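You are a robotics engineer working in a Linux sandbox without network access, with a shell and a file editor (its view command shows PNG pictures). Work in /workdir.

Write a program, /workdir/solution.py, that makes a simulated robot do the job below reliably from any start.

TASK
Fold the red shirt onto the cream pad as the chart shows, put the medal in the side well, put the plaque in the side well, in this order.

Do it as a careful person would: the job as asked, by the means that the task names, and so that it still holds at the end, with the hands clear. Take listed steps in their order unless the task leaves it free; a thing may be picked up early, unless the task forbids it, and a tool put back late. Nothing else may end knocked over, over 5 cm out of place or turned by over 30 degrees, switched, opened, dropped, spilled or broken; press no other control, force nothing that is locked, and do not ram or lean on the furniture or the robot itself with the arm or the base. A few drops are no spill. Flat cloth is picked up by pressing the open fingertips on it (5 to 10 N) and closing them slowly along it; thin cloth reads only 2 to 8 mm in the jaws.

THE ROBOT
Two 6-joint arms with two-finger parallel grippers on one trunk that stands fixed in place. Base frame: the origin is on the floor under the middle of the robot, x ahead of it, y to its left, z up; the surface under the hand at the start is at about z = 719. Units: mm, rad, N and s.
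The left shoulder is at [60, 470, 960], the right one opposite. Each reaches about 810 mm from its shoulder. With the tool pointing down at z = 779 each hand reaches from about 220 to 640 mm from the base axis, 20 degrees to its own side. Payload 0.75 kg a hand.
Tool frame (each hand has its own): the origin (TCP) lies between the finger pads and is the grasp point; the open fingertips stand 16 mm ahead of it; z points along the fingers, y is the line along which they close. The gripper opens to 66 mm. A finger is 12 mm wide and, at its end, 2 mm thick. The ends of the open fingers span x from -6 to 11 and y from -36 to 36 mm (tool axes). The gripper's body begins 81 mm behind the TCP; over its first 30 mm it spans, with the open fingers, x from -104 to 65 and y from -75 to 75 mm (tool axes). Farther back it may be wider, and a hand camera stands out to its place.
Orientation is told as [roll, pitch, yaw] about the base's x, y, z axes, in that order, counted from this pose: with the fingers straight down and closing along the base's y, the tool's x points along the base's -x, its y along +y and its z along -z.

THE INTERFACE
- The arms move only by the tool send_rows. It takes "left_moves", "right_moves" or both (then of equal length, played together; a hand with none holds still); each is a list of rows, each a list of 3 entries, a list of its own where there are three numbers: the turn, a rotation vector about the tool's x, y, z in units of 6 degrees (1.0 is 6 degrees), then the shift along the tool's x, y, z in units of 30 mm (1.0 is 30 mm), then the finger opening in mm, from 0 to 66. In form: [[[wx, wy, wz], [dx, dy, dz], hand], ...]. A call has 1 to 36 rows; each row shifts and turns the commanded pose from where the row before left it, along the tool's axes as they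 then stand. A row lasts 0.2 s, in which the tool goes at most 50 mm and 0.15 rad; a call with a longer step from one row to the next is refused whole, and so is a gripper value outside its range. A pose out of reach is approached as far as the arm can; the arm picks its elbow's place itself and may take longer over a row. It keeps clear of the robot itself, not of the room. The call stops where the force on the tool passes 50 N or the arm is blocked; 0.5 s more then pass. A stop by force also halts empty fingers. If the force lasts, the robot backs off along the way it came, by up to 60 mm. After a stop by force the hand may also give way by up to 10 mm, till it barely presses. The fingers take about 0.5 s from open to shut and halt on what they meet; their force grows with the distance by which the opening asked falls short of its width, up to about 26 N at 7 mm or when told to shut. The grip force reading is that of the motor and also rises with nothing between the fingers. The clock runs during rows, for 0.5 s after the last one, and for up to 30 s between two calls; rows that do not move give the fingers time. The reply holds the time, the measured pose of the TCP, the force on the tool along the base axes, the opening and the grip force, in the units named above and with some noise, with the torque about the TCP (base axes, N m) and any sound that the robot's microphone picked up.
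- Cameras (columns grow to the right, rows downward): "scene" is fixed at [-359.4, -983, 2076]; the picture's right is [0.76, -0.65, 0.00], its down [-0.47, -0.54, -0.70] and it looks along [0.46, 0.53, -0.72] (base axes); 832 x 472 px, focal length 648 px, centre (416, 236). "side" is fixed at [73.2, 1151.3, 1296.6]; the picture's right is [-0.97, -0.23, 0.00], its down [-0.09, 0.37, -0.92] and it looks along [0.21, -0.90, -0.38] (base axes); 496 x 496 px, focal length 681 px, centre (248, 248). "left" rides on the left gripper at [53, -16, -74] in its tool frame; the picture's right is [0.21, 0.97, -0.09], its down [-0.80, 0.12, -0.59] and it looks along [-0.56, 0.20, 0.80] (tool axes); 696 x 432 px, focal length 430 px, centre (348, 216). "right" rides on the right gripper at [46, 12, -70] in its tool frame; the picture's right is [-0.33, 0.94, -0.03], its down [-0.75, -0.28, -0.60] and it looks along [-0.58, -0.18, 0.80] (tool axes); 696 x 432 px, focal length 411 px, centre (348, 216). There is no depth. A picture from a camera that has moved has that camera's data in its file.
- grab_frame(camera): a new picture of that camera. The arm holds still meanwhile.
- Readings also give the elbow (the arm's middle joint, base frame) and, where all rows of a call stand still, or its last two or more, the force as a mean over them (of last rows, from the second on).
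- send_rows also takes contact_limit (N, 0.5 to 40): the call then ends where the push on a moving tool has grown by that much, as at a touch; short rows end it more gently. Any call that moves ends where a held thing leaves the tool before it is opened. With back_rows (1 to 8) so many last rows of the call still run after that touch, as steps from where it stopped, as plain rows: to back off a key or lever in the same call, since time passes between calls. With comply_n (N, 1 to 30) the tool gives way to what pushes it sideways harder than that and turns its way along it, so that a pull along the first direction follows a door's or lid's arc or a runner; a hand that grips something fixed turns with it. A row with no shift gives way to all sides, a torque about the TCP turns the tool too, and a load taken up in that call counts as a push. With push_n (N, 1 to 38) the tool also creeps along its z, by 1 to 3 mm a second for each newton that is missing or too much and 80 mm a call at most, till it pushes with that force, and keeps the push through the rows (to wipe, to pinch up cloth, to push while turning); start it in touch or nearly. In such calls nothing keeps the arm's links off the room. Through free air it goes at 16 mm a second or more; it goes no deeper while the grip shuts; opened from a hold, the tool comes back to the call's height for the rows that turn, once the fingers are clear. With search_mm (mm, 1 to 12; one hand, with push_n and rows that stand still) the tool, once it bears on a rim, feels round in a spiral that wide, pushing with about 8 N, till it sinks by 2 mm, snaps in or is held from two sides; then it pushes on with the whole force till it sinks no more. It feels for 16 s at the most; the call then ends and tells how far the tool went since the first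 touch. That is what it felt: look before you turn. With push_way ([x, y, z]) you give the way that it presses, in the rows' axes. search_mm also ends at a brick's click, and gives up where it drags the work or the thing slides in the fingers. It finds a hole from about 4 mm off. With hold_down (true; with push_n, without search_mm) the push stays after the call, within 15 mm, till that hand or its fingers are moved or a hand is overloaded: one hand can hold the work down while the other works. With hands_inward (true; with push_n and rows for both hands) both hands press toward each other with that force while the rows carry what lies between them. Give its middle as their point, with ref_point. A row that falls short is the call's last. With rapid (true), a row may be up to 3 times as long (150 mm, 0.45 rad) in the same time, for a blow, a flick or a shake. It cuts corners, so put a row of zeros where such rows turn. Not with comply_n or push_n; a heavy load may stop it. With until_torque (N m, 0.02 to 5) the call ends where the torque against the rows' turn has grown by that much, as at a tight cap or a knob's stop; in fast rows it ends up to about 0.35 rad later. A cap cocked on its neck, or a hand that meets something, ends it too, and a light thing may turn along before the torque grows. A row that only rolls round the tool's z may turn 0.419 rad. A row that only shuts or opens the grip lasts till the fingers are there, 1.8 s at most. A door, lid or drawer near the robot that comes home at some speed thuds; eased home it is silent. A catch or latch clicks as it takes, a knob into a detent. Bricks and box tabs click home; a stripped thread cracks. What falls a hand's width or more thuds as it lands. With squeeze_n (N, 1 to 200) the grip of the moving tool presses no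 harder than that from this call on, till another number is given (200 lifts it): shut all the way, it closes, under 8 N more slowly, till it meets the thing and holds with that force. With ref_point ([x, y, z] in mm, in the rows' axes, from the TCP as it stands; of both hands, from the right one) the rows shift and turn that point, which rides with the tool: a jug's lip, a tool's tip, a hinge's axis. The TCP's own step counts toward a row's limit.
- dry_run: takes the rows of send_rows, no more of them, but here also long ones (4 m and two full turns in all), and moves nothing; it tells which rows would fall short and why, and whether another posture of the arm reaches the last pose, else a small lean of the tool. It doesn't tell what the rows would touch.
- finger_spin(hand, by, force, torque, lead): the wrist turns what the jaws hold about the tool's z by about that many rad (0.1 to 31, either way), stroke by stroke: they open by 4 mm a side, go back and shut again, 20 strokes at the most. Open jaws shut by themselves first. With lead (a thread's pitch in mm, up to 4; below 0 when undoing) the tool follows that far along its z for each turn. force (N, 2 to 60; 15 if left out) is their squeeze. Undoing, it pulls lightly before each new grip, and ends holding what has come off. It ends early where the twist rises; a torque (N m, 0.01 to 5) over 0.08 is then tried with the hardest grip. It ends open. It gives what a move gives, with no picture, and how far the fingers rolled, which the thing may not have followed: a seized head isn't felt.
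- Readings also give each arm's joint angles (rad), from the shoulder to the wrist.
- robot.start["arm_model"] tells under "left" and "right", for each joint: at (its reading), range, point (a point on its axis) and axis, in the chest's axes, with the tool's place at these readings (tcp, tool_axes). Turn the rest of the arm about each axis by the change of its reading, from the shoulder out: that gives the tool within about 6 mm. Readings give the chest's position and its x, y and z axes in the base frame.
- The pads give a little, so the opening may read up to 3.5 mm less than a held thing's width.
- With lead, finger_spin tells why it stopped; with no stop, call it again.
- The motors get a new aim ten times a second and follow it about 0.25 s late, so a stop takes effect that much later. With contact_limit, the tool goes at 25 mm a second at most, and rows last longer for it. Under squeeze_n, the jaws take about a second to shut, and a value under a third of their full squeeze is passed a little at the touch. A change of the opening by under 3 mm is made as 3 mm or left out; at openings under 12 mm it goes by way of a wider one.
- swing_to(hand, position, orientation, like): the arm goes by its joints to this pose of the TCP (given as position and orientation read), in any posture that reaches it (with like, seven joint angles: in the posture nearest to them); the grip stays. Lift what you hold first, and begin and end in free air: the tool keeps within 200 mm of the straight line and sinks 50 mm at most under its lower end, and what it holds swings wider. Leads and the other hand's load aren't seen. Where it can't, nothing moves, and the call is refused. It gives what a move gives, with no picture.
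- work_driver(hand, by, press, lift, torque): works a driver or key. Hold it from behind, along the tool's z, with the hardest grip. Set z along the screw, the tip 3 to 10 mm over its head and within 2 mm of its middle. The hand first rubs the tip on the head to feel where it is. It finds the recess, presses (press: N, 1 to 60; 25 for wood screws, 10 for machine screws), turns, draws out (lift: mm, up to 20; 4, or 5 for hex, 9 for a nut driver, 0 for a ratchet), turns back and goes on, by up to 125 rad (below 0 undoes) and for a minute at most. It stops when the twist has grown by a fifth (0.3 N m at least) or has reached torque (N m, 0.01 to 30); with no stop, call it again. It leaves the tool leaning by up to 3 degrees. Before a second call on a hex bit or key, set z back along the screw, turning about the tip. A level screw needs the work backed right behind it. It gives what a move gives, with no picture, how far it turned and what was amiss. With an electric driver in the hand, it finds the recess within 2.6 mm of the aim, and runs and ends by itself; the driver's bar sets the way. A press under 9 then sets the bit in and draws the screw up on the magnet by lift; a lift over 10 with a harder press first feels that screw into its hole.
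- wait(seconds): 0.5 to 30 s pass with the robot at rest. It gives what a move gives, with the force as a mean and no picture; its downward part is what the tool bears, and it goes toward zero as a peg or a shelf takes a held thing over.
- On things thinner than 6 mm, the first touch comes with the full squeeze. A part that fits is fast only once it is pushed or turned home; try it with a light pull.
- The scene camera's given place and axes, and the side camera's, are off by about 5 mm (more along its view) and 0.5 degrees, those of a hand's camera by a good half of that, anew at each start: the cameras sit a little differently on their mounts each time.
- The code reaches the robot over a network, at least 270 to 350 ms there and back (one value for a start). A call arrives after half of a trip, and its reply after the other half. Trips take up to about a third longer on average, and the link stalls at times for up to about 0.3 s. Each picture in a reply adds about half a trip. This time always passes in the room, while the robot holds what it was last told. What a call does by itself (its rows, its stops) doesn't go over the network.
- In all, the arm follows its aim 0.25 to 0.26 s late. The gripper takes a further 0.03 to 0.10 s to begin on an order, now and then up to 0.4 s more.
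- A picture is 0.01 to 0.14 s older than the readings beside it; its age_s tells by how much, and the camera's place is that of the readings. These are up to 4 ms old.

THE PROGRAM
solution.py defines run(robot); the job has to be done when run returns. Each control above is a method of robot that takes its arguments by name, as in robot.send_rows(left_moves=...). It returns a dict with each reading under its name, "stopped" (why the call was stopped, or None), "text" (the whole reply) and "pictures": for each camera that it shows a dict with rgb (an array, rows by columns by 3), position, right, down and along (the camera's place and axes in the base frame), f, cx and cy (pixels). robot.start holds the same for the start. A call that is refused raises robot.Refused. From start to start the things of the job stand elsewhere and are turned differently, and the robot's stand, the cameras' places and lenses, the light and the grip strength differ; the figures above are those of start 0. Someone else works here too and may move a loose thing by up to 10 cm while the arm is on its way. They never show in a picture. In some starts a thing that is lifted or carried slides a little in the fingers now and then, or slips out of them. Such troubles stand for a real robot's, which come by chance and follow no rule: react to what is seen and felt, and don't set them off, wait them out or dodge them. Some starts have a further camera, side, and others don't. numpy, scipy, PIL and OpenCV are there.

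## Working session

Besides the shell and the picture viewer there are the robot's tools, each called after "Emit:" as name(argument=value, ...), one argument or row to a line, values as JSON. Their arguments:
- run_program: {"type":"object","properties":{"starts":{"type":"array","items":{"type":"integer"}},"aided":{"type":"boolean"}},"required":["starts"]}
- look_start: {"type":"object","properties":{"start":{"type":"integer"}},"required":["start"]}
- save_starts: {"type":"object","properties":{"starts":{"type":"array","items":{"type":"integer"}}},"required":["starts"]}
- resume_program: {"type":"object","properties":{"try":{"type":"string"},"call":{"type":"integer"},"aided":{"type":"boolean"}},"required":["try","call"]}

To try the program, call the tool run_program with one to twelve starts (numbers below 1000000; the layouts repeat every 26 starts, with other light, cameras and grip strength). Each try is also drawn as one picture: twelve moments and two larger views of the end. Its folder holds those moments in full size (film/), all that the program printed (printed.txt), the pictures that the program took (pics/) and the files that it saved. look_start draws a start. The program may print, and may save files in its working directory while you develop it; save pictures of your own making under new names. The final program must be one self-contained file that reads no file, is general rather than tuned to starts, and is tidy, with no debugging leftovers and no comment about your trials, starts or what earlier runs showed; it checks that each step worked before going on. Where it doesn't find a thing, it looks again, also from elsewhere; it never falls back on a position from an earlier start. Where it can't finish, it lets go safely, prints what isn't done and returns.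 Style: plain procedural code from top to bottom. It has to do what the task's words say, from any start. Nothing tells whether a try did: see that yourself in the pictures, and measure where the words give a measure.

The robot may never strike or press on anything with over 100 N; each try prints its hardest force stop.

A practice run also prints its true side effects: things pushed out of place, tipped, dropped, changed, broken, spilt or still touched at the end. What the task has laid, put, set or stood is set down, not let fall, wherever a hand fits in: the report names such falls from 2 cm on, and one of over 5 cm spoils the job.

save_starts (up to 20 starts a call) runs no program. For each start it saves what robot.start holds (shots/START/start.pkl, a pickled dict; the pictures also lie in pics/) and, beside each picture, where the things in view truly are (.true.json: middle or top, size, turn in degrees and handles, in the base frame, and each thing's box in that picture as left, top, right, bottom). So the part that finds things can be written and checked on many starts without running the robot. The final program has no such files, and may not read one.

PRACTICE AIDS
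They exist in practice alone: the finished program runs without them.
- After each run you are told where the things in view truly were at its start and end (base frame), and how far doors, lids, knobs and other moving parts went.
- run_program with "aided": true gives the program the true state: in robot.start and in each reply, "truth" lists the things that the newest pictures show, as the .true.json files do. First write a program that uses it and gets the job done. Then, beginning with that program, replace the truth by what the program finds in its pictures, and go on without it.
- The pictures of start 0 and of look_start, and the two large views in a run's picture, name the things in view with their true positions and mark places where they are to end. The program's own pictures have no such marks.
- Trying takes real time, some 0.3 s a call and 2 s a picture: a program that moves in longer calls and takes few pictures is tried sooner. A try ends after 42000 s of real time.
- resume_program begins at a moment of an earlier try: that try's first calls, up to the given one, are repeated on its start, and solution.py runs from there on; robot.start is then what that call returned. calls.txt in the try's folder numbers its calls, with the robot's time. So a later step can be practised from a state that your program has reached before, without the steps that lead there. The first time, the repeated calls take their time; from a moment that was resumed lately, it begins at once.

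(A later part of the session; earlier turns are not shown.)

```bash
cd /workdir && cat src/a_arm.py src/b_cam.py
```

```text
"""Fold the red shirt onto the pad of the shadow box, then put the medal and the plaque in its side well.

Lengths are in mm, angles in rad. A pose is (fingertip position, tool axes, finger opening).
A frame is (x, y, angle) on the table. The shirt's own frame has u across the body and v from hem to collar.
"""
import itertools
import re

import cv2
import numpy as np
from scipy import ndimage
from scipy.optimize import least_squares
from scipy.spatial import cKDTree
from scipy.spatial.transform import Rotation

HANDS = ('left', 'right')
SIDE = {'left': 1.0, 'right': -1.0}
QUARTER = np.pi / 2
UP = np.array([0.0, 0.0, 1.0])
DOWN = np.diag([-1.0, 1.0, -1.0])
TIP = np.array([2.5, 0.0, 16.0])
TABLE_Z = 719.0   # nominal; the calibration measures it
DECK = np.array([170.0, 835.0])   # x and z of the front edge of the deck that the arms stand on
LIMITS = np.array([[-3.0, -1.8, 0.58, -1.6, 0.1, -3.04], [3.0, 1.215, 3.1, 1.6, 2.19, 3.04]])   # the joints' usable ranges
SPARE = np.array([0.06, 0.05, 0.1, 0.3, 0.15, 0.12])   # kept free at their ends when planning
FRICTION = np.radians([0.21, 0.72, 0.5, 0.15, 0.12, 0.4])   # by how much each joint trails its command
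SAG = np.radians([0, 0.15, 0.125, 0.65, 0.6, 0])            # give of each joint per N m
HAND_BALLS = np.array([[0, 0, 0, 30], [0, 0, -50, 50], [0, 38, -97, 40], [0, -38, -97, 40], [-65, 0, -100, 45],
                       [35, 0, -95, 35], [0, 0, -150, 50], [0, 0, -200, 50]], float)
HAND_CORNERS = np.array([[x, side * y, z] for x, y, z in ((0, 40, 0), (22, 75, -97), (-25, 75, -97), (65, 35, -80),
                                                          (-106, 25, -105)) for side in (1, -1)], float)

STATE = {}   # the robot and its latest readings
ARM = {}     # for each hand: its command, its aim and its calibration
WORLD = {}   # what has been measured of the table and the things on it


class Trouble(Exception):
    """A step did not work."""


class Moved(Trouble):
    """A thing is no longer where it was seen."""


# ---------------------------------------------------------------- geometry

def rot(vector):
    return cv2.Rodrigues(np.array(vector, float))[0]


def rotvec(matrix):
    return Rotation.from_matrix(matrix).as_rotvec()


def unit(vector):
    return np.asarray(vector, float) / max(np.linalg.norm(vector), 1e-9)


def wrap(angle, period=2 * np.pi):
    return (angle + period / 2) % period - period / 2


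def heading(vector):
    return np.arctan2(vector[1], vector[0])


def turned(points, angle):
    c, s = np.cos(angle), np.sin(angle)
    return np.asarray(points, float)[..., :2] @ np.array([[c, s], [-s, c]])


def out_of(frame, points):
    """Points given in a frame, as base x, y."""
    return turned(points, frame[2]) + frame[:2]


def into(frame, points):
    """Base points, as seen in a frame."""
    return turned(np.asarray(points, float)[..., :2] - frame[:2], -frame[2])


def over(xy, height=0.0):
    return np.array([xy[0], xy[1], WORLD['z'] + height])


# ---------------------------------------------------------------- arm model

def shoulder(hand):
    return np.array([60.0, 470.0 * SIDE[hand], 960.0])


def bearing(hand, point):
    return heading(np.asarray(point)[:2] - shoulder(hand)[:2])


def reach(hand, points):
    return np.linalg.norm(np.asarray(points)[..., :2] - shoulder(hand)[:2], axis=-1)


def forward(hand, q):
    """TCP, tool axes, joint axes and joint places at these joint angles."""
    base, R = shoulder(hand), rot([0, 0, q[0]])
    axes = [UP, R[:, 1], R[:, 1]]
    elbow = base + R @ rot([0, q[1], 0]) @ [60, 0, 300]
    R = R @ rot([0, q[1] + q[2], 0])
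    wrist = elbow + 300 * R[:, 2]
    axes.append(R[:, 2])
    R = R @ rot([0, 0, q[3]])
    axes.append(R[:, 1])
    R = R @ rot([0, q[4], 0]) @ rot([0, 0, q[5]])
    axes.append(R[:, 2])
    return wrist + 200 * R[:, 2], R, np.array(axes), np.array([base, base, elbow, wrist, wrist, wrist])


def inverse(hand, pose):
    """Joint angles for a pose."""
    R = pose[1]
    wrist = pose[0] - R @ TIP - 200 * R[:, 2] - shoulder(hand)
    swing_angle, radius, distance = heading(wrist), np.hypot(*wrist[:2]), np.linalg.norm(wrist)
    upper = np.arctan2(radius, wrist[2]) - np.arccos(min((3600 + distance ** 2) / (611.88 * distance), 1))
    fore = np.arctan2(radius - 305.94 * np.sin(upper), wrist[2] - 305.94 * np.cos(upper))
    M = (rot([0, 0, swing_angle]) @ rot([0, fore, 0])).T @ R
    return np.array([swing_angle, upper - 0.1974, fore - upper + 0.1974, np.arctan2(M[1, 2], M[0, 2]),
                     np.arccos(np.clip(M[2, 2], -1, 1)), np.arctan2(M[2, 1], -M[2, 0])])


def pose_at(hand, q):
    tcp, R = forward(hand, q)[:2]
    return tcp + R @ TIP, R


def sag(hand, q):
    _, R, axes, places = forward(hand, q)
    links = [((places[1] + places[2]) / 2, 0.8), ((places[2] + places[3]) / 2, 0.75), (places[3] + 80 * R[:, 2], 1.0)]
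    return SAG * [sum(mass * np.cross(centre - places[k], -9.81e-3 * UP) @ axes[k]
                      for centre, mass in links[min(max(k - 1, 0), 2):]) for k in range(6)]


def arm_gap(angles):
    """Least distance between the two arms, modelled as balls."""
    balls = []
    for hand in HANDS:
        tcp, R, _, places = forward(hand, angles[hand])
        balls.append(np.vstack([np.c_[tcp + HAND_BALLS[:, :3] @ R.T, HAND_BALLS[:, 3]],
                                np.c_[np.linspace(places[2], places[3], 6)[:5], [45.0] * 5]]))
    a, b = balls
    return (np.linalg.norm(a[:, None, :3] - b[None, :, :3], axis=2) - a[:, None, 3] - b[None, :, 3]).min()


def tool_axes(yaw, tilt=0.0, toward=0.0):
    """Fingers down, closing across the direction yaw, and then tilted to point toward a direction."""
    return rot(np.array([np.sin(toward), -np.cos(toward), 0]) * tilt) @ rot([0, 0, yaw]) @ DOWN


def yaw_of(pose):
    z = pose[1][:, 2]
    upright = rot(unit(np.cross(z, -UP)) * np.arccos(np.clip(-z[2], -1, 1))) @ pose[1] @ DOWN
    return heading(upright[:, 0])


def deck_gap(pose):
    return ((pose[0] + HAND_CORNERS @ pose[1].T)[:, ::2] - DECK).max(1).min()


def feasible(hand, pose, spare=1.0):
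    q = inverse(hand, pose)
    return bool(np.all(np.minimum(q - LIMITS[0], LIMITS[1] - q) > spare * SPARE)) and deck_gap(pose) > 15 * spare


def within_reach(hand, pose, spare=1.0):
    """The pose, with the tool leaning as far as the deck and the arm need, or else drawn toward the shoulder."""
    def misfit(q):
        point, R = pose_at(hand, q)
        return np.r_[(point - pose[0]) * [1, 1, 3], 8 * rotvec(R.T @ pose[1]), 3 * min(deck_gap((point, R)) - 16 * spare, 0)]

    if feasible(hand, pose, spare):
        return pose
    low, high = LIMITS[0] + spare * SPARE, LIMITS[1] - spare * SPARE
    q = least_squares(misfit, np.clip(inverse(hand, pose), low, high), bounds=(low, high), ftol=1e-4, max_nfev=60).x
    return *pose_at(hand, q), pose[2]


def at(hand, xy, height, yaw, opening=0.0, lean=0.2):
    """Pose at a height over the table."""
    way = bearing(hand, xy)
    yaw = way + np.clip(wrap(yaw - way), -2.85, 2.85)
    return within_reach(hand, (over(xy, height), tool_axes(yaw, lean, way), opening))


def level(hand, xy, yaw, opening, slack=0.8, lean=0.15):
    """Pose with both fingertips on the table, its yaw as near to the wish as the reach allows."""
    options = sorted(itertools.product(np.arange(-0.6, 0.95, 0.04), np.arange(-1.1, 1.11, 0.1)),
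                     key=lambda option: abs(option[0] - lean) + 0.3 * abs(option[1]) + 9 * max(abs(option[1]) - slack, 0))
    for tilt, turn in options:
        outward = np.sign(np.cos(yaw + turn - bearing(hand, xy)))
        pose = over(xy), tool_axes(yaw + turn, outward * tilt, yaw + turn), opening
        if feasible(hand, pose):
            return pose
    raise Trouble('a place to grip is out of reach')


def raised(pose, height, opening=None):
    return pose[0] + height * UP, pose[1], pose[2] if opening is None else opening


# ---------------------------------------------------------------- moving

def read_pose(hand):
    readings = STATE['readings']
    R = Rotation.from_euler('xyz', readings[hand + '_orientation']).as_matrix() @ DOWN
    return np.array(readings[hand + '_position'], float) + R @ TIP, R


def true_pose(hand):
    return pose_at(hand, inverse(hand, read_pose(hand)) + ARM[hand]['error'][:6])


def other(hand):
    return HANDS[hand == 'left']


def width(hand):
    return STATE['readings'][hand + '_gripper_width']


def aim(hand):
    return ARM[hand]['aim']


def synchronise(hand, opening):
    """Take the command and the aim from where the arm stands."""
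    q = inverse(hand, read_pose(hand))
    ARM[hand].update(command=forward(hand, q - sag(hand, q))[:2], aim=(*true_pose(hand), opening), play=np.zeros(6),
                     trim=np.zeros(3))


def trim(hands):
    """Make up, till the next swing, for how far the free hands rest off their aims."""
    for hand in hands:
        ARM[hand]['trim'] = ARM[hand]['trim'] + aim(hand)[0] - true_pose(hand)[0]


def step_to(hand, pose):
    """Turn and shift of the command that lead the fingertips on to a pose despite sag and friction."""
    arm, pose = ARM[hand], within_reach(hand, pose, 0.5)
    play = np.clip(arm['play'] + (inverse(hand, pose) - inverse(hand, arm['aim'])) / 0.004, -1, 1)
    q = inverse(hand, (pose[0] + arm['trim'], pose[1]))
    tcp, R = forward(hand, np.clip(q - arm['error'][:6] - sag(hand, q) + FRICTION * play, *LIMITS))[:2]
    last_tcp, last_R = arm['command']
    arm.update(command=(tcp, R), aim=pose, play=play)
    return rotvec(last_R.T @ R), last_R.T @ (tcp - last_tcp)


def send(rows, **options):
    """Play rows, and return how many were played before one fell short."""
    robot = STATE['robot']
    rapid = any(np.linalg.norm(turn) > 1.41 or np.linalg.norm(shift) > 1.65 for hand in rows for turn, shift, _ in rows[hand])
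    try:
        reply = STATE['readings'] = robot.send_rows(**{hand + '_moves': rows[hand] for hand in rows}, **options, rapid=rapid)
    except robot.Refused as refusal:
        reply = {'stopped': f'refused: {refusal}'}
    short = re.search(r'row (\d+)', ' '.join(str(reply[key]) for key in reply if 'out of reach' in key))
    if reply['stopped'] or short:
        for hand in rows:
            synchronise(hand, 0.0 if STATE['readings'][hand + '_grip_force'] > 5 else np.clip(width(hand), 0, 66))
    if reply['stopped']:
        raise Trouble(f'a move was {reply["stopped"]}')
    return int(short.group(1)) - 1 if short else np.inf


def follow(paths, **options):
    """Play equally long paths of poses, one for each hand that moves. Poses that fall short on the way are skipped."""
    stations, done = list(zip(*paths.values())), 0
    while done < len(stations):
        rows, reached = {hand: [] for hand in paths}, []
        while done < len(stations) and len(reached) <= 28:
            steps = {hand: step_to(hand, pose) for hand, pose in zip(paths, stations[done])}
            count = 1 + int(max(max(np.linalg.norm(turn) / 0.44, np.linalg.norm(shift) / 145) for turn, shift in steps.values()))
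            for hand, (turn, shift) in steps.items():
                rows[hand] += [[(turn / count / np.radians(6)).tolist(), (shift @ rot(turn * k / count) / count / 30).tolist(),
                                float(aim(hand)[2])] for k in range(count)]
            done += 1
            reached += [done] * count
        played = send(rows, **options)
        if played < len(reached):
            done = reached[played]
            if done == len(stations):
                raise Trouble('a move fell short')


def lines(stations, step):
    """Paths along straight lines through stations, each a pose for every hand that moves."""
    paths = {hand: [aim(hand)] for hand in stations[0]}
    for station in stations:
        legs = {hand: (paths[hand][-1], pose[0] - paths[hand][-1][0], rotvec(paths[hand][-1][1].T @ pose[1]))
                for hand, pose in station.items()}
        count = int(np.ceil(max(max(np.linalg.norm(shift) / step, np.linalg.norm(turn[:2]) / 0.12, abs(turn[2]) / 0.25,
                                    1e-3) for _, shift, turn in legs.values())))
        for hand, (start, shift, turn) in legs.items():
            paths[hand] += [(start[0] + shift * t, start[1] @ rot(turn * t), station[hand][2])
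                            for t in np.arange(1, count + 1) / count]
    return {hand: path[1:] for hand, path in paths.items()}


def move(*stations, step=35.0, **options):
    follow(lines(stations, step), **options)


def rest(hand):
    return np.array([330, 420 * SIDE[hand], 1000.0]), tool_axes(-0.2 * SIDE[hand]), aim(hand)[2]


def swing(goals):
    """Go through free air by the joints, in an order that keeps the arms apart."""
    def clearance(legs):
        now, gaps = {hand: inverse(hand, aim(hand)) for hand in HANDS}, []
        for leg in legs:
            then = {**now, **{hand: inverse(hand, pose) for hand, pose in leg.items()}}
            gaps += [arm_gap({hand: now[hand] + (then[hand] - now[hand]) * t for hand in HANDS})
                     for t in np.linspace(0, 1, 15)]
            now = then
        return min(min(gaps) - min(30, gaps[0] - 3, gaps[-1] - 3 if len(goals) == 2 else 30), 0)

    singly = [{hand: pose} for hand, pose in goals.items()]
    orders = [[goals], singly, singly[::-1]]
    empty = [hand for hand in HANDS if aim(hand)[2] > 0 or width(hand) < 0.4]
    orders += [[{hand: rest(hand)}] + legs for hand in empty for legs in (singly, singly[::-1])]
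    orders += [[{hand: rest(hand) for hand in empty}, goals]] if empty else []
    for leg in next((legs for legs in orders if clearance(legs) == 0), None) or max(orders, key=clearance):
        ends = {hand: (inverse(hand, aim(hand)), inverse(hand, pose)) for hand, pose in leg.items()}
        count = 1 + int(max(np.max(np.abs(b - a) / [0.12, 0.12, 0.12, 0.2, 0.2, 0.3]) for a, b in ends.values()))
        paths = {hand: [] for hand in leg}
        for hand, (a, b) in ends.items():
            floor, ARM[hand]['trim'] = min(aim(hand)[0][2], leg[hand][0][2]), np.zeros(3)
            for t in np.arange(1, count + 1) / count:
                point, R = pose_at(hand, a + (b - a) * t)
                paths[hand].append((point + max(floor - point[2], 0) * UP, R, leg[hand][2]))
        follow(paths)


# ---------------------------------------------------------------- cameras

def camera_axes(picture):
    return np.array([picture['right'], picture['down'], picture['along']], float).T


def begin(robot):
    STATE.update(robot=robot, readings=robot.start)
    WORLD.clear()
    WORLD['z'] = TABLE_Z
    for hand in HANDS:
        picture = robot.start['pictures'].get(hand) or robot.grab_frame(camera=hand)['pictures'][hand]
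        point, R = read_pose(hand)
        ARM[hand] = dict(error=np.zeros(12), mount=(R.T @ (picture['position'] - point), R.T @ camera_axes(picture)))
        synchronise(hand, 66.0)


def photograph(hand):
    """A picture from a hand's camera, with the joint angles as they were read."""
    shot = dict(STATE['robot'].grab_frame(camera=hand)['pictures'][hand], hand=hand)
    offset, axes = ARM[hand]['mount']
    R = Rotation.from_matrix(camera_axes(shot) @ axes.T).as_matrix()
    shot['q'] = inverse(hand, (shot['position'] - R @ offset, R))
    return shot


def viewpoint(hand, xy, distance, wide=None):
    """Pose that shows a place between the fingers, from as straight above as the arm allows.

    wide is the direction along which the picture's long side should lie.
    """
    offset, axes = ARM[hand]['mount']
    ray, way, roll = unit(axes @ [0, -0.12, 1]), bearing(hand, xy), inverse(hand, aim(hand))[5]
    for tilt in np.arange(0, 1.2, 0.06):
        sight, options = tool_axes(0, tilt, way)[:, 2], []
        for yaw in np.arange(-3.1, 3.1, 0.15):
            R = tool_axes(way + yaw)
            R = rot(unit(np.cross(R @ ray, sight)) * np.arccos(R @ ray @ sight)) @ R
            pose = over(xy) - sight * distance - R @ offset, R, 66.0
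            q = inverse(hand, pose)
            askew = 0 if wide is None else abs(wrap(heading(R @ axes[:, 0]) - wide, np.pi))
            if feasible(hand, pose) and askew < 0.2 + tilt:
                options.append((askew + 0.05 * abs(q[5] - roll), pose))
        if options:
            return min(options, key=lambda option: option[0])[1]
    raise Trouble('a place cannot be looked at')


def hover(hand, pose, height):
    """The pose, open and drawn up so that the camera shows where its fingertips were."""
    ray = pose[1] @ ARM[hand]['mount'][1] @ [0, -0.3, 1]
    point = pose[0] + height * np.r_[ray[:2] / min(ray[2], -0.7), 1]
    return within_reach(hand, (np.maximum(point, [DECK[0] + 60, -np.inf, 0]), pose[1], 66.0))
```

```bash
cd /workdir && cat src/c_cal.py src/d_see.py
```

```text
def camera_of(shot, error=None):
    """Place and axes of the camera that took a shot, corrected by the calibration."""
    hand = shot['hand']
    error = ARM[hand]['error'] if error is None else error
    point, R = pose_at(hand, shot['q'] + error[:6])
    offset, axes = ARM[hand]['mount']
    return point + R @ (offset + error[9:]), R @ rot(error[6:9]) @ axes


def to_pixels(shot, points, camera=None):
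    place, axes = camera or camera_of(shot)
    seen = (points - place) @ axes
    return seen[..., :2] / np.maximum(seen[..., 2:], 1e-3) * shot['f'] + [shot['cx'] - 0.5, shot['cy'] - 0.5]


def to_plane(shot, pixels, z, camera=None):
    place, axes = camera or camera_of(shot)
    rays = np.c_[(pixels - [shot['cx'] - 0.5, shot['cy'] - 0.5]) / shot['f'], np.ones(len(pixels))] @ axes.T
    return place[:2] + rays[:, :2] * (z - place[2]) / np.minimum(rays[:, 2:], -1e-3)


def grid(low, high, step=1.0):
    return np.stack(np.meshgrid(np.arange(low[0], high[0], step), np.arange(low[1], high[1], step), indexing='ij'), -1)


def from_above(shot, image, places, height=0.0):
    """An image of a shot, laid out over a grid of places at a height over the table."""
    points = np.concatenate([places, np.full(places.shape[:-1] + (1,), WORLD['z'] + height)], -1)
    return cv2.remap(image, np.clip(to_pixels(shot, points), -9, 9999).astype(np.float32), None, cv2.INTER_LINEAR)


def colours(shot):
    """Redness, blueness and brightness of every pixel."""
    balanced = (shot['rgb'] / ARM[shot['hand']]['cast']).astype(np.float32)
    red, green, blue = cv2.split(cv2.GaussianBlur(balanced, (0, 0), 0.9) + 4)
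    return np.log(red / green), np.log(blue / green), np.maximum(np.maximum(red, green), blue)


def is_cloth(shot):
    redness, blueness, brightness = colours(shot)
    return (redness > 0.42) & (redness + 0.4 * blueness > 0.36) & (brightness > 16)


def is_wood(shot):
    redness, blueness, brightness = colours(shot)
    return (redness + 0.4 * blueness < 0.3) & (redness - blueness > 0.17) & (brightness > 30)


def is_pale(shot):
    redness, blueness, brightness = colours(shot)
    return (abs(redness - blueness - 0.03) < 0.15) & (redness < 0.2) & (brightness > 62)


def disc(size):
    return cv2.getStructuringElement(cv2.MORPH_ELLIPSE, (size, size))


def opened(mask, size):
    return cv2.morphologyEx(mask.astype(np.uint8), cv2.MORPH_OPEN, disc(size)) > 0


def grown(mask, size):
    return cv2.dilate(mask.astype(np.uint8), disc(size)) > 0


def blobs(mask, least=1):
    """The connected parts of a mask, the largest first."""
    _, labels, stats, _ = cv2.connectedComponentsWithStats(mask.astype(np.uint8))
    return [labels == k for k in np.argsort(-stats[:, 4]) if k and stats[k, 4] >= least]


# ---------------------------------------------------------------- calibration

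FINGER_CORNERS = np.array([[6.0, -33.5, 0.0], [6.0, 33.5, 0.0]])   # of the open fingers, from the fingertip point
ERROR_SIZES = np.r_[np.radians([0.8, 0.8, 0.8, 3, 3, 3, 0.3, 0.3, 0.3]), 3, 3, 3]   # joints, camera turn, camera place
PATCH = 12   # half the side of a patch of wood grain, in grid cells


def study_fingers(hand, shots):
    """Note what the open fingers hide and the colour cast on their grey; return their corners in the picture."""
    pictures = [cv2.GaussianBlur(shot['rgb'], (0, 0), 0.9) for shot in shots]
    brightest = np.max(pictures, axis=(0, 3))
    fingers = opened(brightest < 0.5 * (np.percentile(brightest, 12) + np.percentile(brightest, 50)), 3)
    grey = np.mean(pictures, axis=0)[~grown(~fingers, 11)].mean(axis=0)
    ARM[hand].update(cast=grey / grey[1], clear=~grown(fingers, 7))
    pixels = np.argwhere(fingers)[:, ::-1]
    expected = to_pixels(shots[0], FINGER_CORNERS, ARM[hand]['mount'])
    corners = []
    for corner, opposite in (expected, expected[::-1]):
        near = pixels[np.linalg.norm(pixels - corner, axis=1) < 60]
        if not len(near):
            raise Trouble(f'the {hand} fingers are not seen')
        corners.append(near[np.argmax(near @ ([0, -1] + 0.5 * unit(opposite - corner)))])
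    return np.array(corners, float)


def wood_grain(shot, places):
    """The grain of the table in a shot, seen from above, and where a whole patch of it is in view."""
    step = places[1, 0, 0] - places[0, 0, 0]
    blur = 0.6 * step * shot['f'] / (shot['position'][2] - WORLD['z'])
    grey = cv2.GaussianBlur(cv2.cvtColor(shot['rgb'], cv2.COLOR_RGB2GRAY).astype(np.float32), (0, 0), blur)
    wood = ~grown(opened(~is_wood(shot), 5), 9) & ARM[shot['hand']]['clear']
    beside_box = abs(into(WORLD['pad'], places)[..., 1]) > 225
    wood = ((from_above(shot, wood.astype(np.float32), places) > 0.99) & beside_box).astype(np.float32)
    grain = np.log(from_above(shot, grey, places) + 8)
    grain -= cv2.GaussianBlur(grain * wood, (0, 0), 3.5) / (cv2.GaussianBlur(wood, (0, 0), 3.5) + 1e-6)
    return np.clip(grain * wood, -0.06, 0.06), cv2.blur(wood, (2 * PATCH, 2 * PATCH)) > 0.93


def match_grain(first, second, search):
    """Grid cells that show the same patches of wood in two shots."""
    (a, whole_a), (b, whole_b) = first, second
    margin = PATCH + search
    a, b = np.pad(a, margin), np.pad(b, margin)
    cells = cv2.goodFeaturesToTrack(a, 60, 1e-4, PATCH, mask=np.pad(whole_a & whole_b, margin).astype(np.uint8), blockSize=15)
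    pairs = []
    for column, row in [] if cells is None else cells[:, 0].astype(int):
        likeness = cv2.matchTemplate(b[row - margin:row + margin + 1, column - margin:column + margin + 1],
                                     a[row - PATCH:row + PATCH + 1, column - PATCH:column + PATCH + 1], cv2.TM_CCOEFF_NORMED)
        i, j = np.unravel_index(likeness.argmax(), likeness.shape)
        if likeness[i, j] > 0.45 and min(i, j) > 0 and max(i, j) < 2 * search:
            before, peak, after = np.array([likeness[i - 1:i + 2, j], likeness[i, j - 1:j + 2]]).T
            shift = np.array([i, j]) - search + (after - before) / (4 * peak - 2 * before - 2 * after + 1e-6)
            pairs.append(np.array([[0, 0], shift]) + [row - margin, column - margin])
    if len(pairs) < 6:
        return None
    pairs = np.array(pairs)
    agree = cv2.estimateAffine2D(pairs[:, 0].copy(), pairs[:, 1].copy(), ransacReprojThreshold=1.5)[1].ravel() > 0
    return pairs[agree] if agree.sum() >= max(6, 0.4 * len(pairs)) else None


def calibrate(shots, corners, step, search):
    """Fit joint offsets, camera mounts and table height so that all shots agree on the grain of the table."""
    places = grid((120, -680), (880, 900), step)
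    grains, matches = [wood_grain(shot, places) for shot in shots], {}
    for pair in itertools.combinations(range(len(shots)), 2):
        cells = match_grain(grains[pair[0]], grains[pair[1]], int(search / step))
        if cells is not None:
            matches[pair] = [to_pixels(shots[k], np.c_[spots, np.full(len(spots), WORLD['z'])])
                             for k, spots in zip(pair, cells.swapaxes(0, 1) * step + places[0, 0])]
    if len(matches) < 8:
        raise Trouble('too little grain was found on the table')

    def errors(values):
        return dict(zip(HANDS, values[:24].reshape(2, 12) * ERROR_SIZES))

    def misfit(values, softness):
        error, z = errors(values), TABLE_Z + 8 * values[24]
        cameras = [camera_of(shot, error[shot['hand']]) for shot in shots]
        gaps = np.concatenate([to_plane(shots[i], a, z, cameras[i]) - to_plane(shots[j], b, z, cameras[j])
                               for (i, j), (a, b) in matches.items()]).ravel()
        parts = [0.7 * gaps / (1 + (gaps / softness) ** 2) ** 0.35, values]
        for hand, shot in zip(HANDS, shots):
            offset, axes = ARM[hand]['mount']
            mount = offset + error[hand][9:], rot(error[hand][6:9]) @ axes
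            parts.append((to_pixels(shot, FINGER_CORNERS, mount) - corners[hand]).ravel() / 1.5)
        return np.concatenate(parts)

    values = np.r_[ARM['left']['error'] / ERROR_SIZES, ARM['right']['error'] / ERROR_SIZES, (WORLD['z'] - TABLE_Z) / 8]
    for softness in (search / 8, 1.0):
        values = least_squares(misfit, values, args=(softness,), max_nfev=25, xtol=1e-4).x
    for hand, error in errors(values).items():
        read = inverse(hand, aim(hand)) - ARM[hand]['error'][:6]
        ARM[hand].update(error=error, aim=(*pose_at(hand, read + error[:6]), aim(hand)[2]))
    WORLD['z'] = TABLE_Z + 8 * values[24]


# ---------------------------------------------------------------- finding things

def rectangle(x0, x1, y0, y1):
    return np.array([[x0, y0], [x1, y0], [x1, y1], [x0, y1]], float)


PAD = rectangle(-119.5, 119.5, -106, 106)   # the box, in the frame of its pad
BOX = rectangle(-130, 130, -202, 117)
WELL_Y, WELL_FLOOR, PAD_TOP, RIM = -153.0, 6.0, 18.0, 32.0
FACES = {'medal': (52, 52), 'plaque': (46, 63)}   # the medal's blue case and the plaque's gold plate
TOP = grid((120, -680), (920, 900), 2)             # the places of a cloth map


def votes(shots, test, places, height=0.0):
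    """For each place, how many shots show it passing the test and how many show it failing."""
    yes, no = np.zeros((2,) + places.shape[:2], np.float32)
    for shot in shots:
        passed, clear = test(shot), ARM[shot['hand']]['clear']
        yes += from_above(shot, (passed & clear).astype(np.float32), places, height)
        no += from_above(shot, (~passed & clear).astype(np.float32), places, height)
    return yes, no


def evidence(shots, test, places, height=0.0):
    yes, no = votes(shots, test, places, height)
    return (yes - no) / np.maximum(yes + no, 1)


def best_frame(places, parts, angles):
    """The frame in which polygons cover the most of their maps, and the area covered; parts are (map, polygon)."""
    step = places[1, 0, 0] - places[0, 0, 0]
    half = int(max(np.linalg.norm(polygon, axis=1).max() for _, polygon in parts) / step) + 2
    around = grid((-half, -half), (half + 1, half + 1)) * step
    best = None, -np.inf
    for angle in angles:
        score = sum(cv2.filter2D(image.astype(np.float32), -1, np.clip(depth(turned(polygon, angle), around) / step + 0.5, 0, 1),
                                 borderType=cv2.BORDER_CONSTANT) for image, polygon in parts) * step ** 2
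        if score.max() > best[1]:
            best = np.r_[places.reshape(-1, 2)[score.argmax()], angle], score.max()
    return best


def depth(polygon, points):
    """How far points lie inside a convex polygon whose corners run anticlockwise."""
    sides = np.roll(polygon, -1, axis=0) - polygon
    inward = turned(sides, QUARTER) / np.linalg.norm(sides, axis=1)[:, None]
    return (np.asarray(points)[..., :2] @ inward.T - (polygon * inward).sum(1)).min(-1)


def find_pad(shots):
    """The frame of the cream pad in its black box."""
    places, angles = grid((150, 0), (850, 900), 5), np.arange(-0.7, 0.7, 0.04)
    for _ in range(2):
        pale = evidence(shots, is_pale, places, PAD_TOP)
        black = evidence(shots, lambda shot: ~(is_pale(shot) | is_wood(shot) | is_cloth(shot)), places, PAD_TOP)
        weight = 1.0 if len(angles) > 20 else 0.0
        frame, area = best_frame(places, [(pale - weight * black, PAD), (weight * black, BOX)], angles)
        places, angles = grid(frame[:2] - 190, frame[:2] + 190), frame[2] + np.arange(-0.04, 0.041, 0.008)
    if area < 0.6 * cv2.contourArea(PAD.astype(np.float32)):
        raise Trouble('the pad is not seen')
    return frame


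def find_table(shots):
    """The frame of the table's near right corner."""
    places = grid((0, -850), (900, 900), 3)
    yes, no = votes(shots, lambda shot: is_wood(shot) | is_cloth(shot), places)
    top = np.where(depth(BOX, into(WORLD['pad'], places)) > -12, 0, np.clip(yes - 1.5 * no, -1, 1))

    def edge(along, weights):
        order = np.argsort(-along)
        gain = np.cumsum(weights[order])
        return gain.max(), along[order][gain.argmax()]

    front = (top != 0) & (abs(into(WORLD['pad'], places) - [-150, -280]) < [250, 560]).all(-1)
    _, near, angle = max((*edge(turned(places[front], -angle)[:, 0], top[front]), angle) for angle in np.arange(-0.5, 0.5, 0.005))
    along = turned(places, -angle)
    band = abs(along[..., 0] - near - 200) < 170
    return np.r_[turned([near, edge(along[band][:, 1], top[band])[1]], angle), angle]


def look(hand, xy, distance, wide=None):
    """A picture of a place, with the other hand out of the way."""
    goals = {hand: viewpoint(hand, xy, distance, wide)}
    if np.linalg.norm(aim(other(hand))[0] - rest(other(hand))[0]) > 30:
        goals[other(hand)] = rest(other(hand))
    swing(goals)
    return photograph(hand)


def fit_box(shots, frame):
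    """The pad's frame, refined by the outline of the box against the wood."""
    outline = []
    for shot in shots:
        wood = opened(is_wood(shot), 5)
        black = opened(~(wood | is_pale(shot) | is_cloth(shot)) & ARM[shot['hand']]['clear'], 3)
        pixels = np.argwhere(grown(wood, 3) & grown(black, 3))[:, ::-1]
        outline.append([to_plane(shot, pixels, WORLD['z'] + height) for height in (0, RIM)])
    outline = np.concatenate(outline, axis=1)

    def misfit(guess):
        return depth(BOX, into(guess, outline)).max(0)

    for softness in (8.0, 1.5):
        frame = least_squares(misfit, frame, loss='arctan', f_scale=softness, x_scale=[1, 1, 0.005]).x
    if (abs(misfit(frame)) < 3).sum() < 400:
        raise Trouble('the outline of the box is not seen')
    return frame


def find_block(shot, name, near, radius):
    """Frame of the medal or the plaque, its x along the longer side, or None if it is not near this place."""
    redness, blueness, brightness = colours(shot)
    feature = np.clip(blueness - redness, -0.5, 0.4) if name == 'medal' else np.log(brightness) - redness - blueness / 2
    feature[~ARM[shot['hand']]['clear'] | grown(is_cloth(shot) & (brightness > 70), 3)] = np.nan
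    around = grid((-radius - 45, -radius - 45), (radius + 45, radius + 45))
    best = 0.13, None
    for angle in np.arange(0, QUARTER if name == 'medal' else np.pi, 0.035):
        places = out_of(np.r_[near[:2], angle], around)
        image = from_above(shot, feature, places, 11 if name == 'medal' else 17)
        slopes = [np.nan_to_num(np.clip(np.roll(image, -2, k) - np.roll(image, 2, k), -0.5, 0.5)) for k in (0, 1)]
        free = depth(rectangle(15, 480, 15, 1100), into(WORLD['table'], places)) > 0
        for scale in np.arange(0.9, 1.13, 0.04):
            short, long = np.round(np.array(FACES[name]) * scale / 2).astype(int)
            ends, sides = cv2.blur(slopes[0], (2 * short - 3, 1)), cv2.blur(slopes[1], (1, 2 * long - 3))
            edges = np.array([np.roll(ends, long, 0), -np.roll(ends, -long, 0),
                              np.roll(sides, short, 1), -np.roll(sides, -short, 1)])
            score = (0.8 * edges.min(0) + 0.2 * edges.mean(0)) * free
            if score.max() > best[0]:
                best = score.max(), np.r_[places.reshape(-1, 2)[score.argmax()], angle]
    STATE['score'] = best[0]  #DEV
    return best[1]


def cloth_map(shots, height):
    """The places of TOP that the shirt covers, and those along its outline that no shot shows."""
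    yes, no = votes(shots, is_cloth, TOP, height)
    parts = blobs(opened((yes > 0.8 * no + 0.1) & (into(WORLD['table'], TOP)[..., 0] < 560), 3), 300)
    cloth = ndimage.binary_fill_holes(parts[0]) if parts else np.zeros(yes.shape, bool)
    return cloth, grown(cloth, 5) & ~cloth & (yes + no < 0.5)


def see_cloth(xy, wide=None, height=6.0, distance=450):
    """Map of the shirt, from as many pictures as it takes to see all of its outline."""
    shots, elsewhere = [], [out_of(WORLD['table'], [200, y]) for y in (250, 900, 520)]
    for _ in range(6):
        shots.append(look('left' if xy[1] > 0 else 'right', xy, distance, wide))
        cloth, hidden = cloth_map(shots, height)
        if not cloth.any():
            if not elsewhere:
                raise Trouble('the shirt is not seen')
            xy = elsewhere.pop()
        elif blobs(hidden, 25):
            gap = TOP[blobs(hidden)[0]]
            xy, wide = gap[np.linalg.norm(gap - TOP[cloth].mean(0), axis=1).argsort()[len(gap) * 3 // 4]], None
        else:
            break
    return cloth


def covered(cloth, points):
    cells = np.round((np.asarray(points) - TOP[0, 0]) / 2).astype(int)
    return cloth[tuple(np.moveaxis(np.clip(cells, 0, np.array(cloth.shape) - 1), -1, 0))]


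def outmost(points, direction):
    """The middle of the points that lie farthest in a direction."""
    along = turned(points, -direction)[:, 0]
    return points[along > along.max() - 3].mean(0)


def fit_rectangle(cloth, angle):
    """Frame and size of the folded shirt, its x being the axis nearest to the angle."""
    points = TOP[cloth]

    def sides(turn):
        local, found = turned(points, -turn), []
        for along, across in (local.T, local.T[::-1]):
            lanes = np.round((across - across.min()) / 6).astype(int)
            used = np.unique(lanes)
            found += [ndimage.minimum(along, lanes, used), ndimage.maximum(along, lanes, used)]
        return [np.median(side) for side in found], sum(np.minimum(abs(side - np.median(side)), 15).sum() for side in found)

    angle = min(angle + np.arange(-0.78, 0.78, 0.01), key=lambda turn: sides(turn)[1])
    x0, x1, y0, y1 = sides(angle)[0]
    return np.r_[turned([(x0 + x1) / 2, (y0 + y1) / 2], angle), angle], np.array([x1 - x0, y1 - y0])


def survey():
    """Photograph the table from both hands, high and low and at many turns of the wrists, and measure it."""
    shots = []
    for left, right, wide in (((430, 430), (380, -430), QUARTER), ((430, 280), (400, -80), QUARTER),
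                              ((420, 60), (420, -280), 0)):
        swing({'left': viewpoint('left', left, 520, wide), 'right': viewpoint('right', right, 520, wide)})
        shots += [photograph(hand) for hand in HANDS]
    high = list(shots)
    for left, right in (((400, 60, 150, -1.9), (560, -280, 130, 1.9)), ((600, 120, 130, -1.2), (380, -200, 150, 0.9)),
                        ((540, 40, 130, -0.3), (500, -330, 110, -0.4)), ((440, 170, 150, 1.0), (520, -90, 150, -1.4))):
        swing({hand: at(hand, place[:2], *place[2:], 66.0) for hand, place in zip(HANDS, (left, right))})
        shots += [photograph(hand) for hand in HANDS]
    corners = {hand: study_fingers(hand, shots[k::2]) for k, hand in enumerate(HANDS)}
    for step, search in ((2, 90), (1.5, 15)):
        WORLD['pad'] = find_pad(high[::2])
        calibrate(shots, corners, step, search)
    WORLD['pad'] = fit_box(high[::2], WORLD['pad'])
    WORLD['table'] = find_table(high)
```

```bash
cd /workdir && cat src/e_blocks.py
```

```text
# ---------------------------------------------------------------- the medal and the plaque

GRIP_HEIGHT = 6.0   # of the fingertips over a block's underside


def table_edge(y):
    """The x of the table's near edge."""
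    table = WORLD['table']
    return table[0] - (y - table[1]) * np.tan(table[2])


def box_edge(x):
    """The y of the box's right side."""
    corner = out_of(WORLD['pad'], BOX[0])
    return corner[1] + (x - corner[0]) * np.tan(WORLD['pad'][2])


def seek_block(name):
    """Look for a block where it was last, and then all over the table."""
    places = [WORLD[name][:2]] if name in WORLD else []
    places += list(out_of(WORLD['table'], [[140, 210], [260, 210], [100, 100], [300, 90], [120, 380], [300, 400], [150, 600]]))
    for xy in places:
        frame = find_block(look('left' if xy[1] > -60 else 'right', xy, 430), name, xy, 150)
        if frame is not None:
            WORLD[name] = frame
            return frame
    raise Trouble(f'the {name} is not seen')


def block_poses(hand, name, frame, goal):
    """Poses to take a block and to set it down level at the goal frame, as upright as both places allow."""
    turns = np.arange(0, 6, QUARTER if name == 'medal' else np.pi)
    for tilt in sorted(np.arange(-0.8, 0.81, 0.05), key=abs):
        options = []
        for turn, end_turn in itertools.product(turns, (QUARTER, -QUARTER) if name == 'medal' else turns):
            poses = [(over(place, GRIP_HEIGHT), tool_axes(place[2] + more, tilt, place[2] + more), 66.0)
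                     for place, more in ((frame, turn), (goal, end_turn))]
            if all(feasible(hand, pose) for pose in poses):
                options.append((sum(inverse(hand, pose)[5] ** 2 for pose in poses), poses))
        if options:
            return min(options, key=lambda option: option[0])[1]
    raise Trouble(f'the {name} is out of reach')


def carry_block(hand, name, goal):
    """Try once to take a block and set it down at the goal frame. It is carried low, so that it cannot fall far."""
    grip, _ = block_poses(hand, name, WORLD[name], goal)
    swing({hand: hover(hand, grip, 110), other(hand): rest(other(hand))})
    frame = find_block(photograph(hand), name, WORLD[name], 25)
    if frame is None or abs(wrap(frame[2] - WORLD[name][2], QUARTER)) > 0.3:
        return
    take, put = block_poses(hand, name, frame, goal)
    take, put = raised(take, WELL_FLOOR * in_well(frame)), raised(put, WELL_FLOOR * in_well(goal), 0.0)
    if np.linalg.norm(rotvec(take[1].T @ grip[1])) > 0.5:
        swing({hand: raised(take, 95)})
    move({hand: raised(take, 55)}, {hand: raised(take, 35)})
    trim([hand])
    held = 66.0
    try:
        move({hand: take}, step=20)
        move({hand: raised(take, 0, 0.0)}, squeeze_n=20)
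        held = width(hand)
        if held > 40:
            ends = [inverse(hand, pose) for pose in (take, put)]
            shares = np.linspace(0, 1, 4 + int(max(np.linalg.norm(put[0] - take[0]) / 25, abs(ends[1] - ends[0]).max() / 0.2)))
            points = [take[0] + (put[0] - take[0]) * share for share in shares]
            lifts = np.interp(depth(BOX, into(WORLD['pad'], points)), [-125, -75], [14, RIM + 10])
            move(*[{hand: (over(point, GRIP_HEIGHT + lift), pose_at(hand, ends[0] + (ends[1] - ends[0]) * share)[1], 0.0)}
                   for point, lift, share in zip(points, lifts, shares)])
            trim([hand])
            move({hand: raised(put, -3)}, step=12)
    except Trouble as trouble:
        print(f'Carrying the {name}: {trouble}')
    WORLD[name] = np.r_[true_pose(hand)[0][:2], goal[2]]
    move({hand: raised(aim(hand), 0, min(held + 8, 66.0) if in_well(WORLD[name]) else 66.0)}, squeeze_n=200)
    move({hand: raised(aim(hand), 100)})


def park_blocks():
    """Set the medal and the plaque at the end of the table, to make room for the shirt."""
    table = WORLD['table']
    first = max(55, (270 - out_of(table, [0, 52])[0]) / np.cos(table[2]))
    for k, name in enumerate(FACES):
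        goal = np.r_[out_of(table, [first + 105 * k, 52]), table[2] + QUARTER * (name == 'medal')]
        for _ in range(4):
            if into(table, seek_block(name))[1] < 85:
                break
            carry_block('right', name, goal)


def in_well(xy):
    return bool(np.all(abs(into(WORLD['pad'], xy) - [0, WELL_Y]) < [100, 20]))


def see_box():
    """Measure anew where the box stands."""
    shots = [look('left', out_of(WORLD['pad'], [0, y]), 480, WORLD['pad'][2]) for y in (-130, 30)]
    WORLD['pad'] = fit_box(shots, WORLD['pad'])


def put_in_well(name, along):
    """Bring a block into the left hand's reach, and then into the well."""
    for _ in range(8):
        frame = seek_block(name)
        if in_well(frame):
            return
        if reach('left', frame) > 650:
            goal = np.array([max(table_edge(0) + 65, 300), 0, 0])
            carry_block('right', name, goal)
        else:
            see_box()
            carry_block('left', name, np.r_[out_of(WORLD['pad'], [along, WELL_Y]), WORLD['pad'][2]])
    raise Trouble(f'the {name} could not be put in the well')
```

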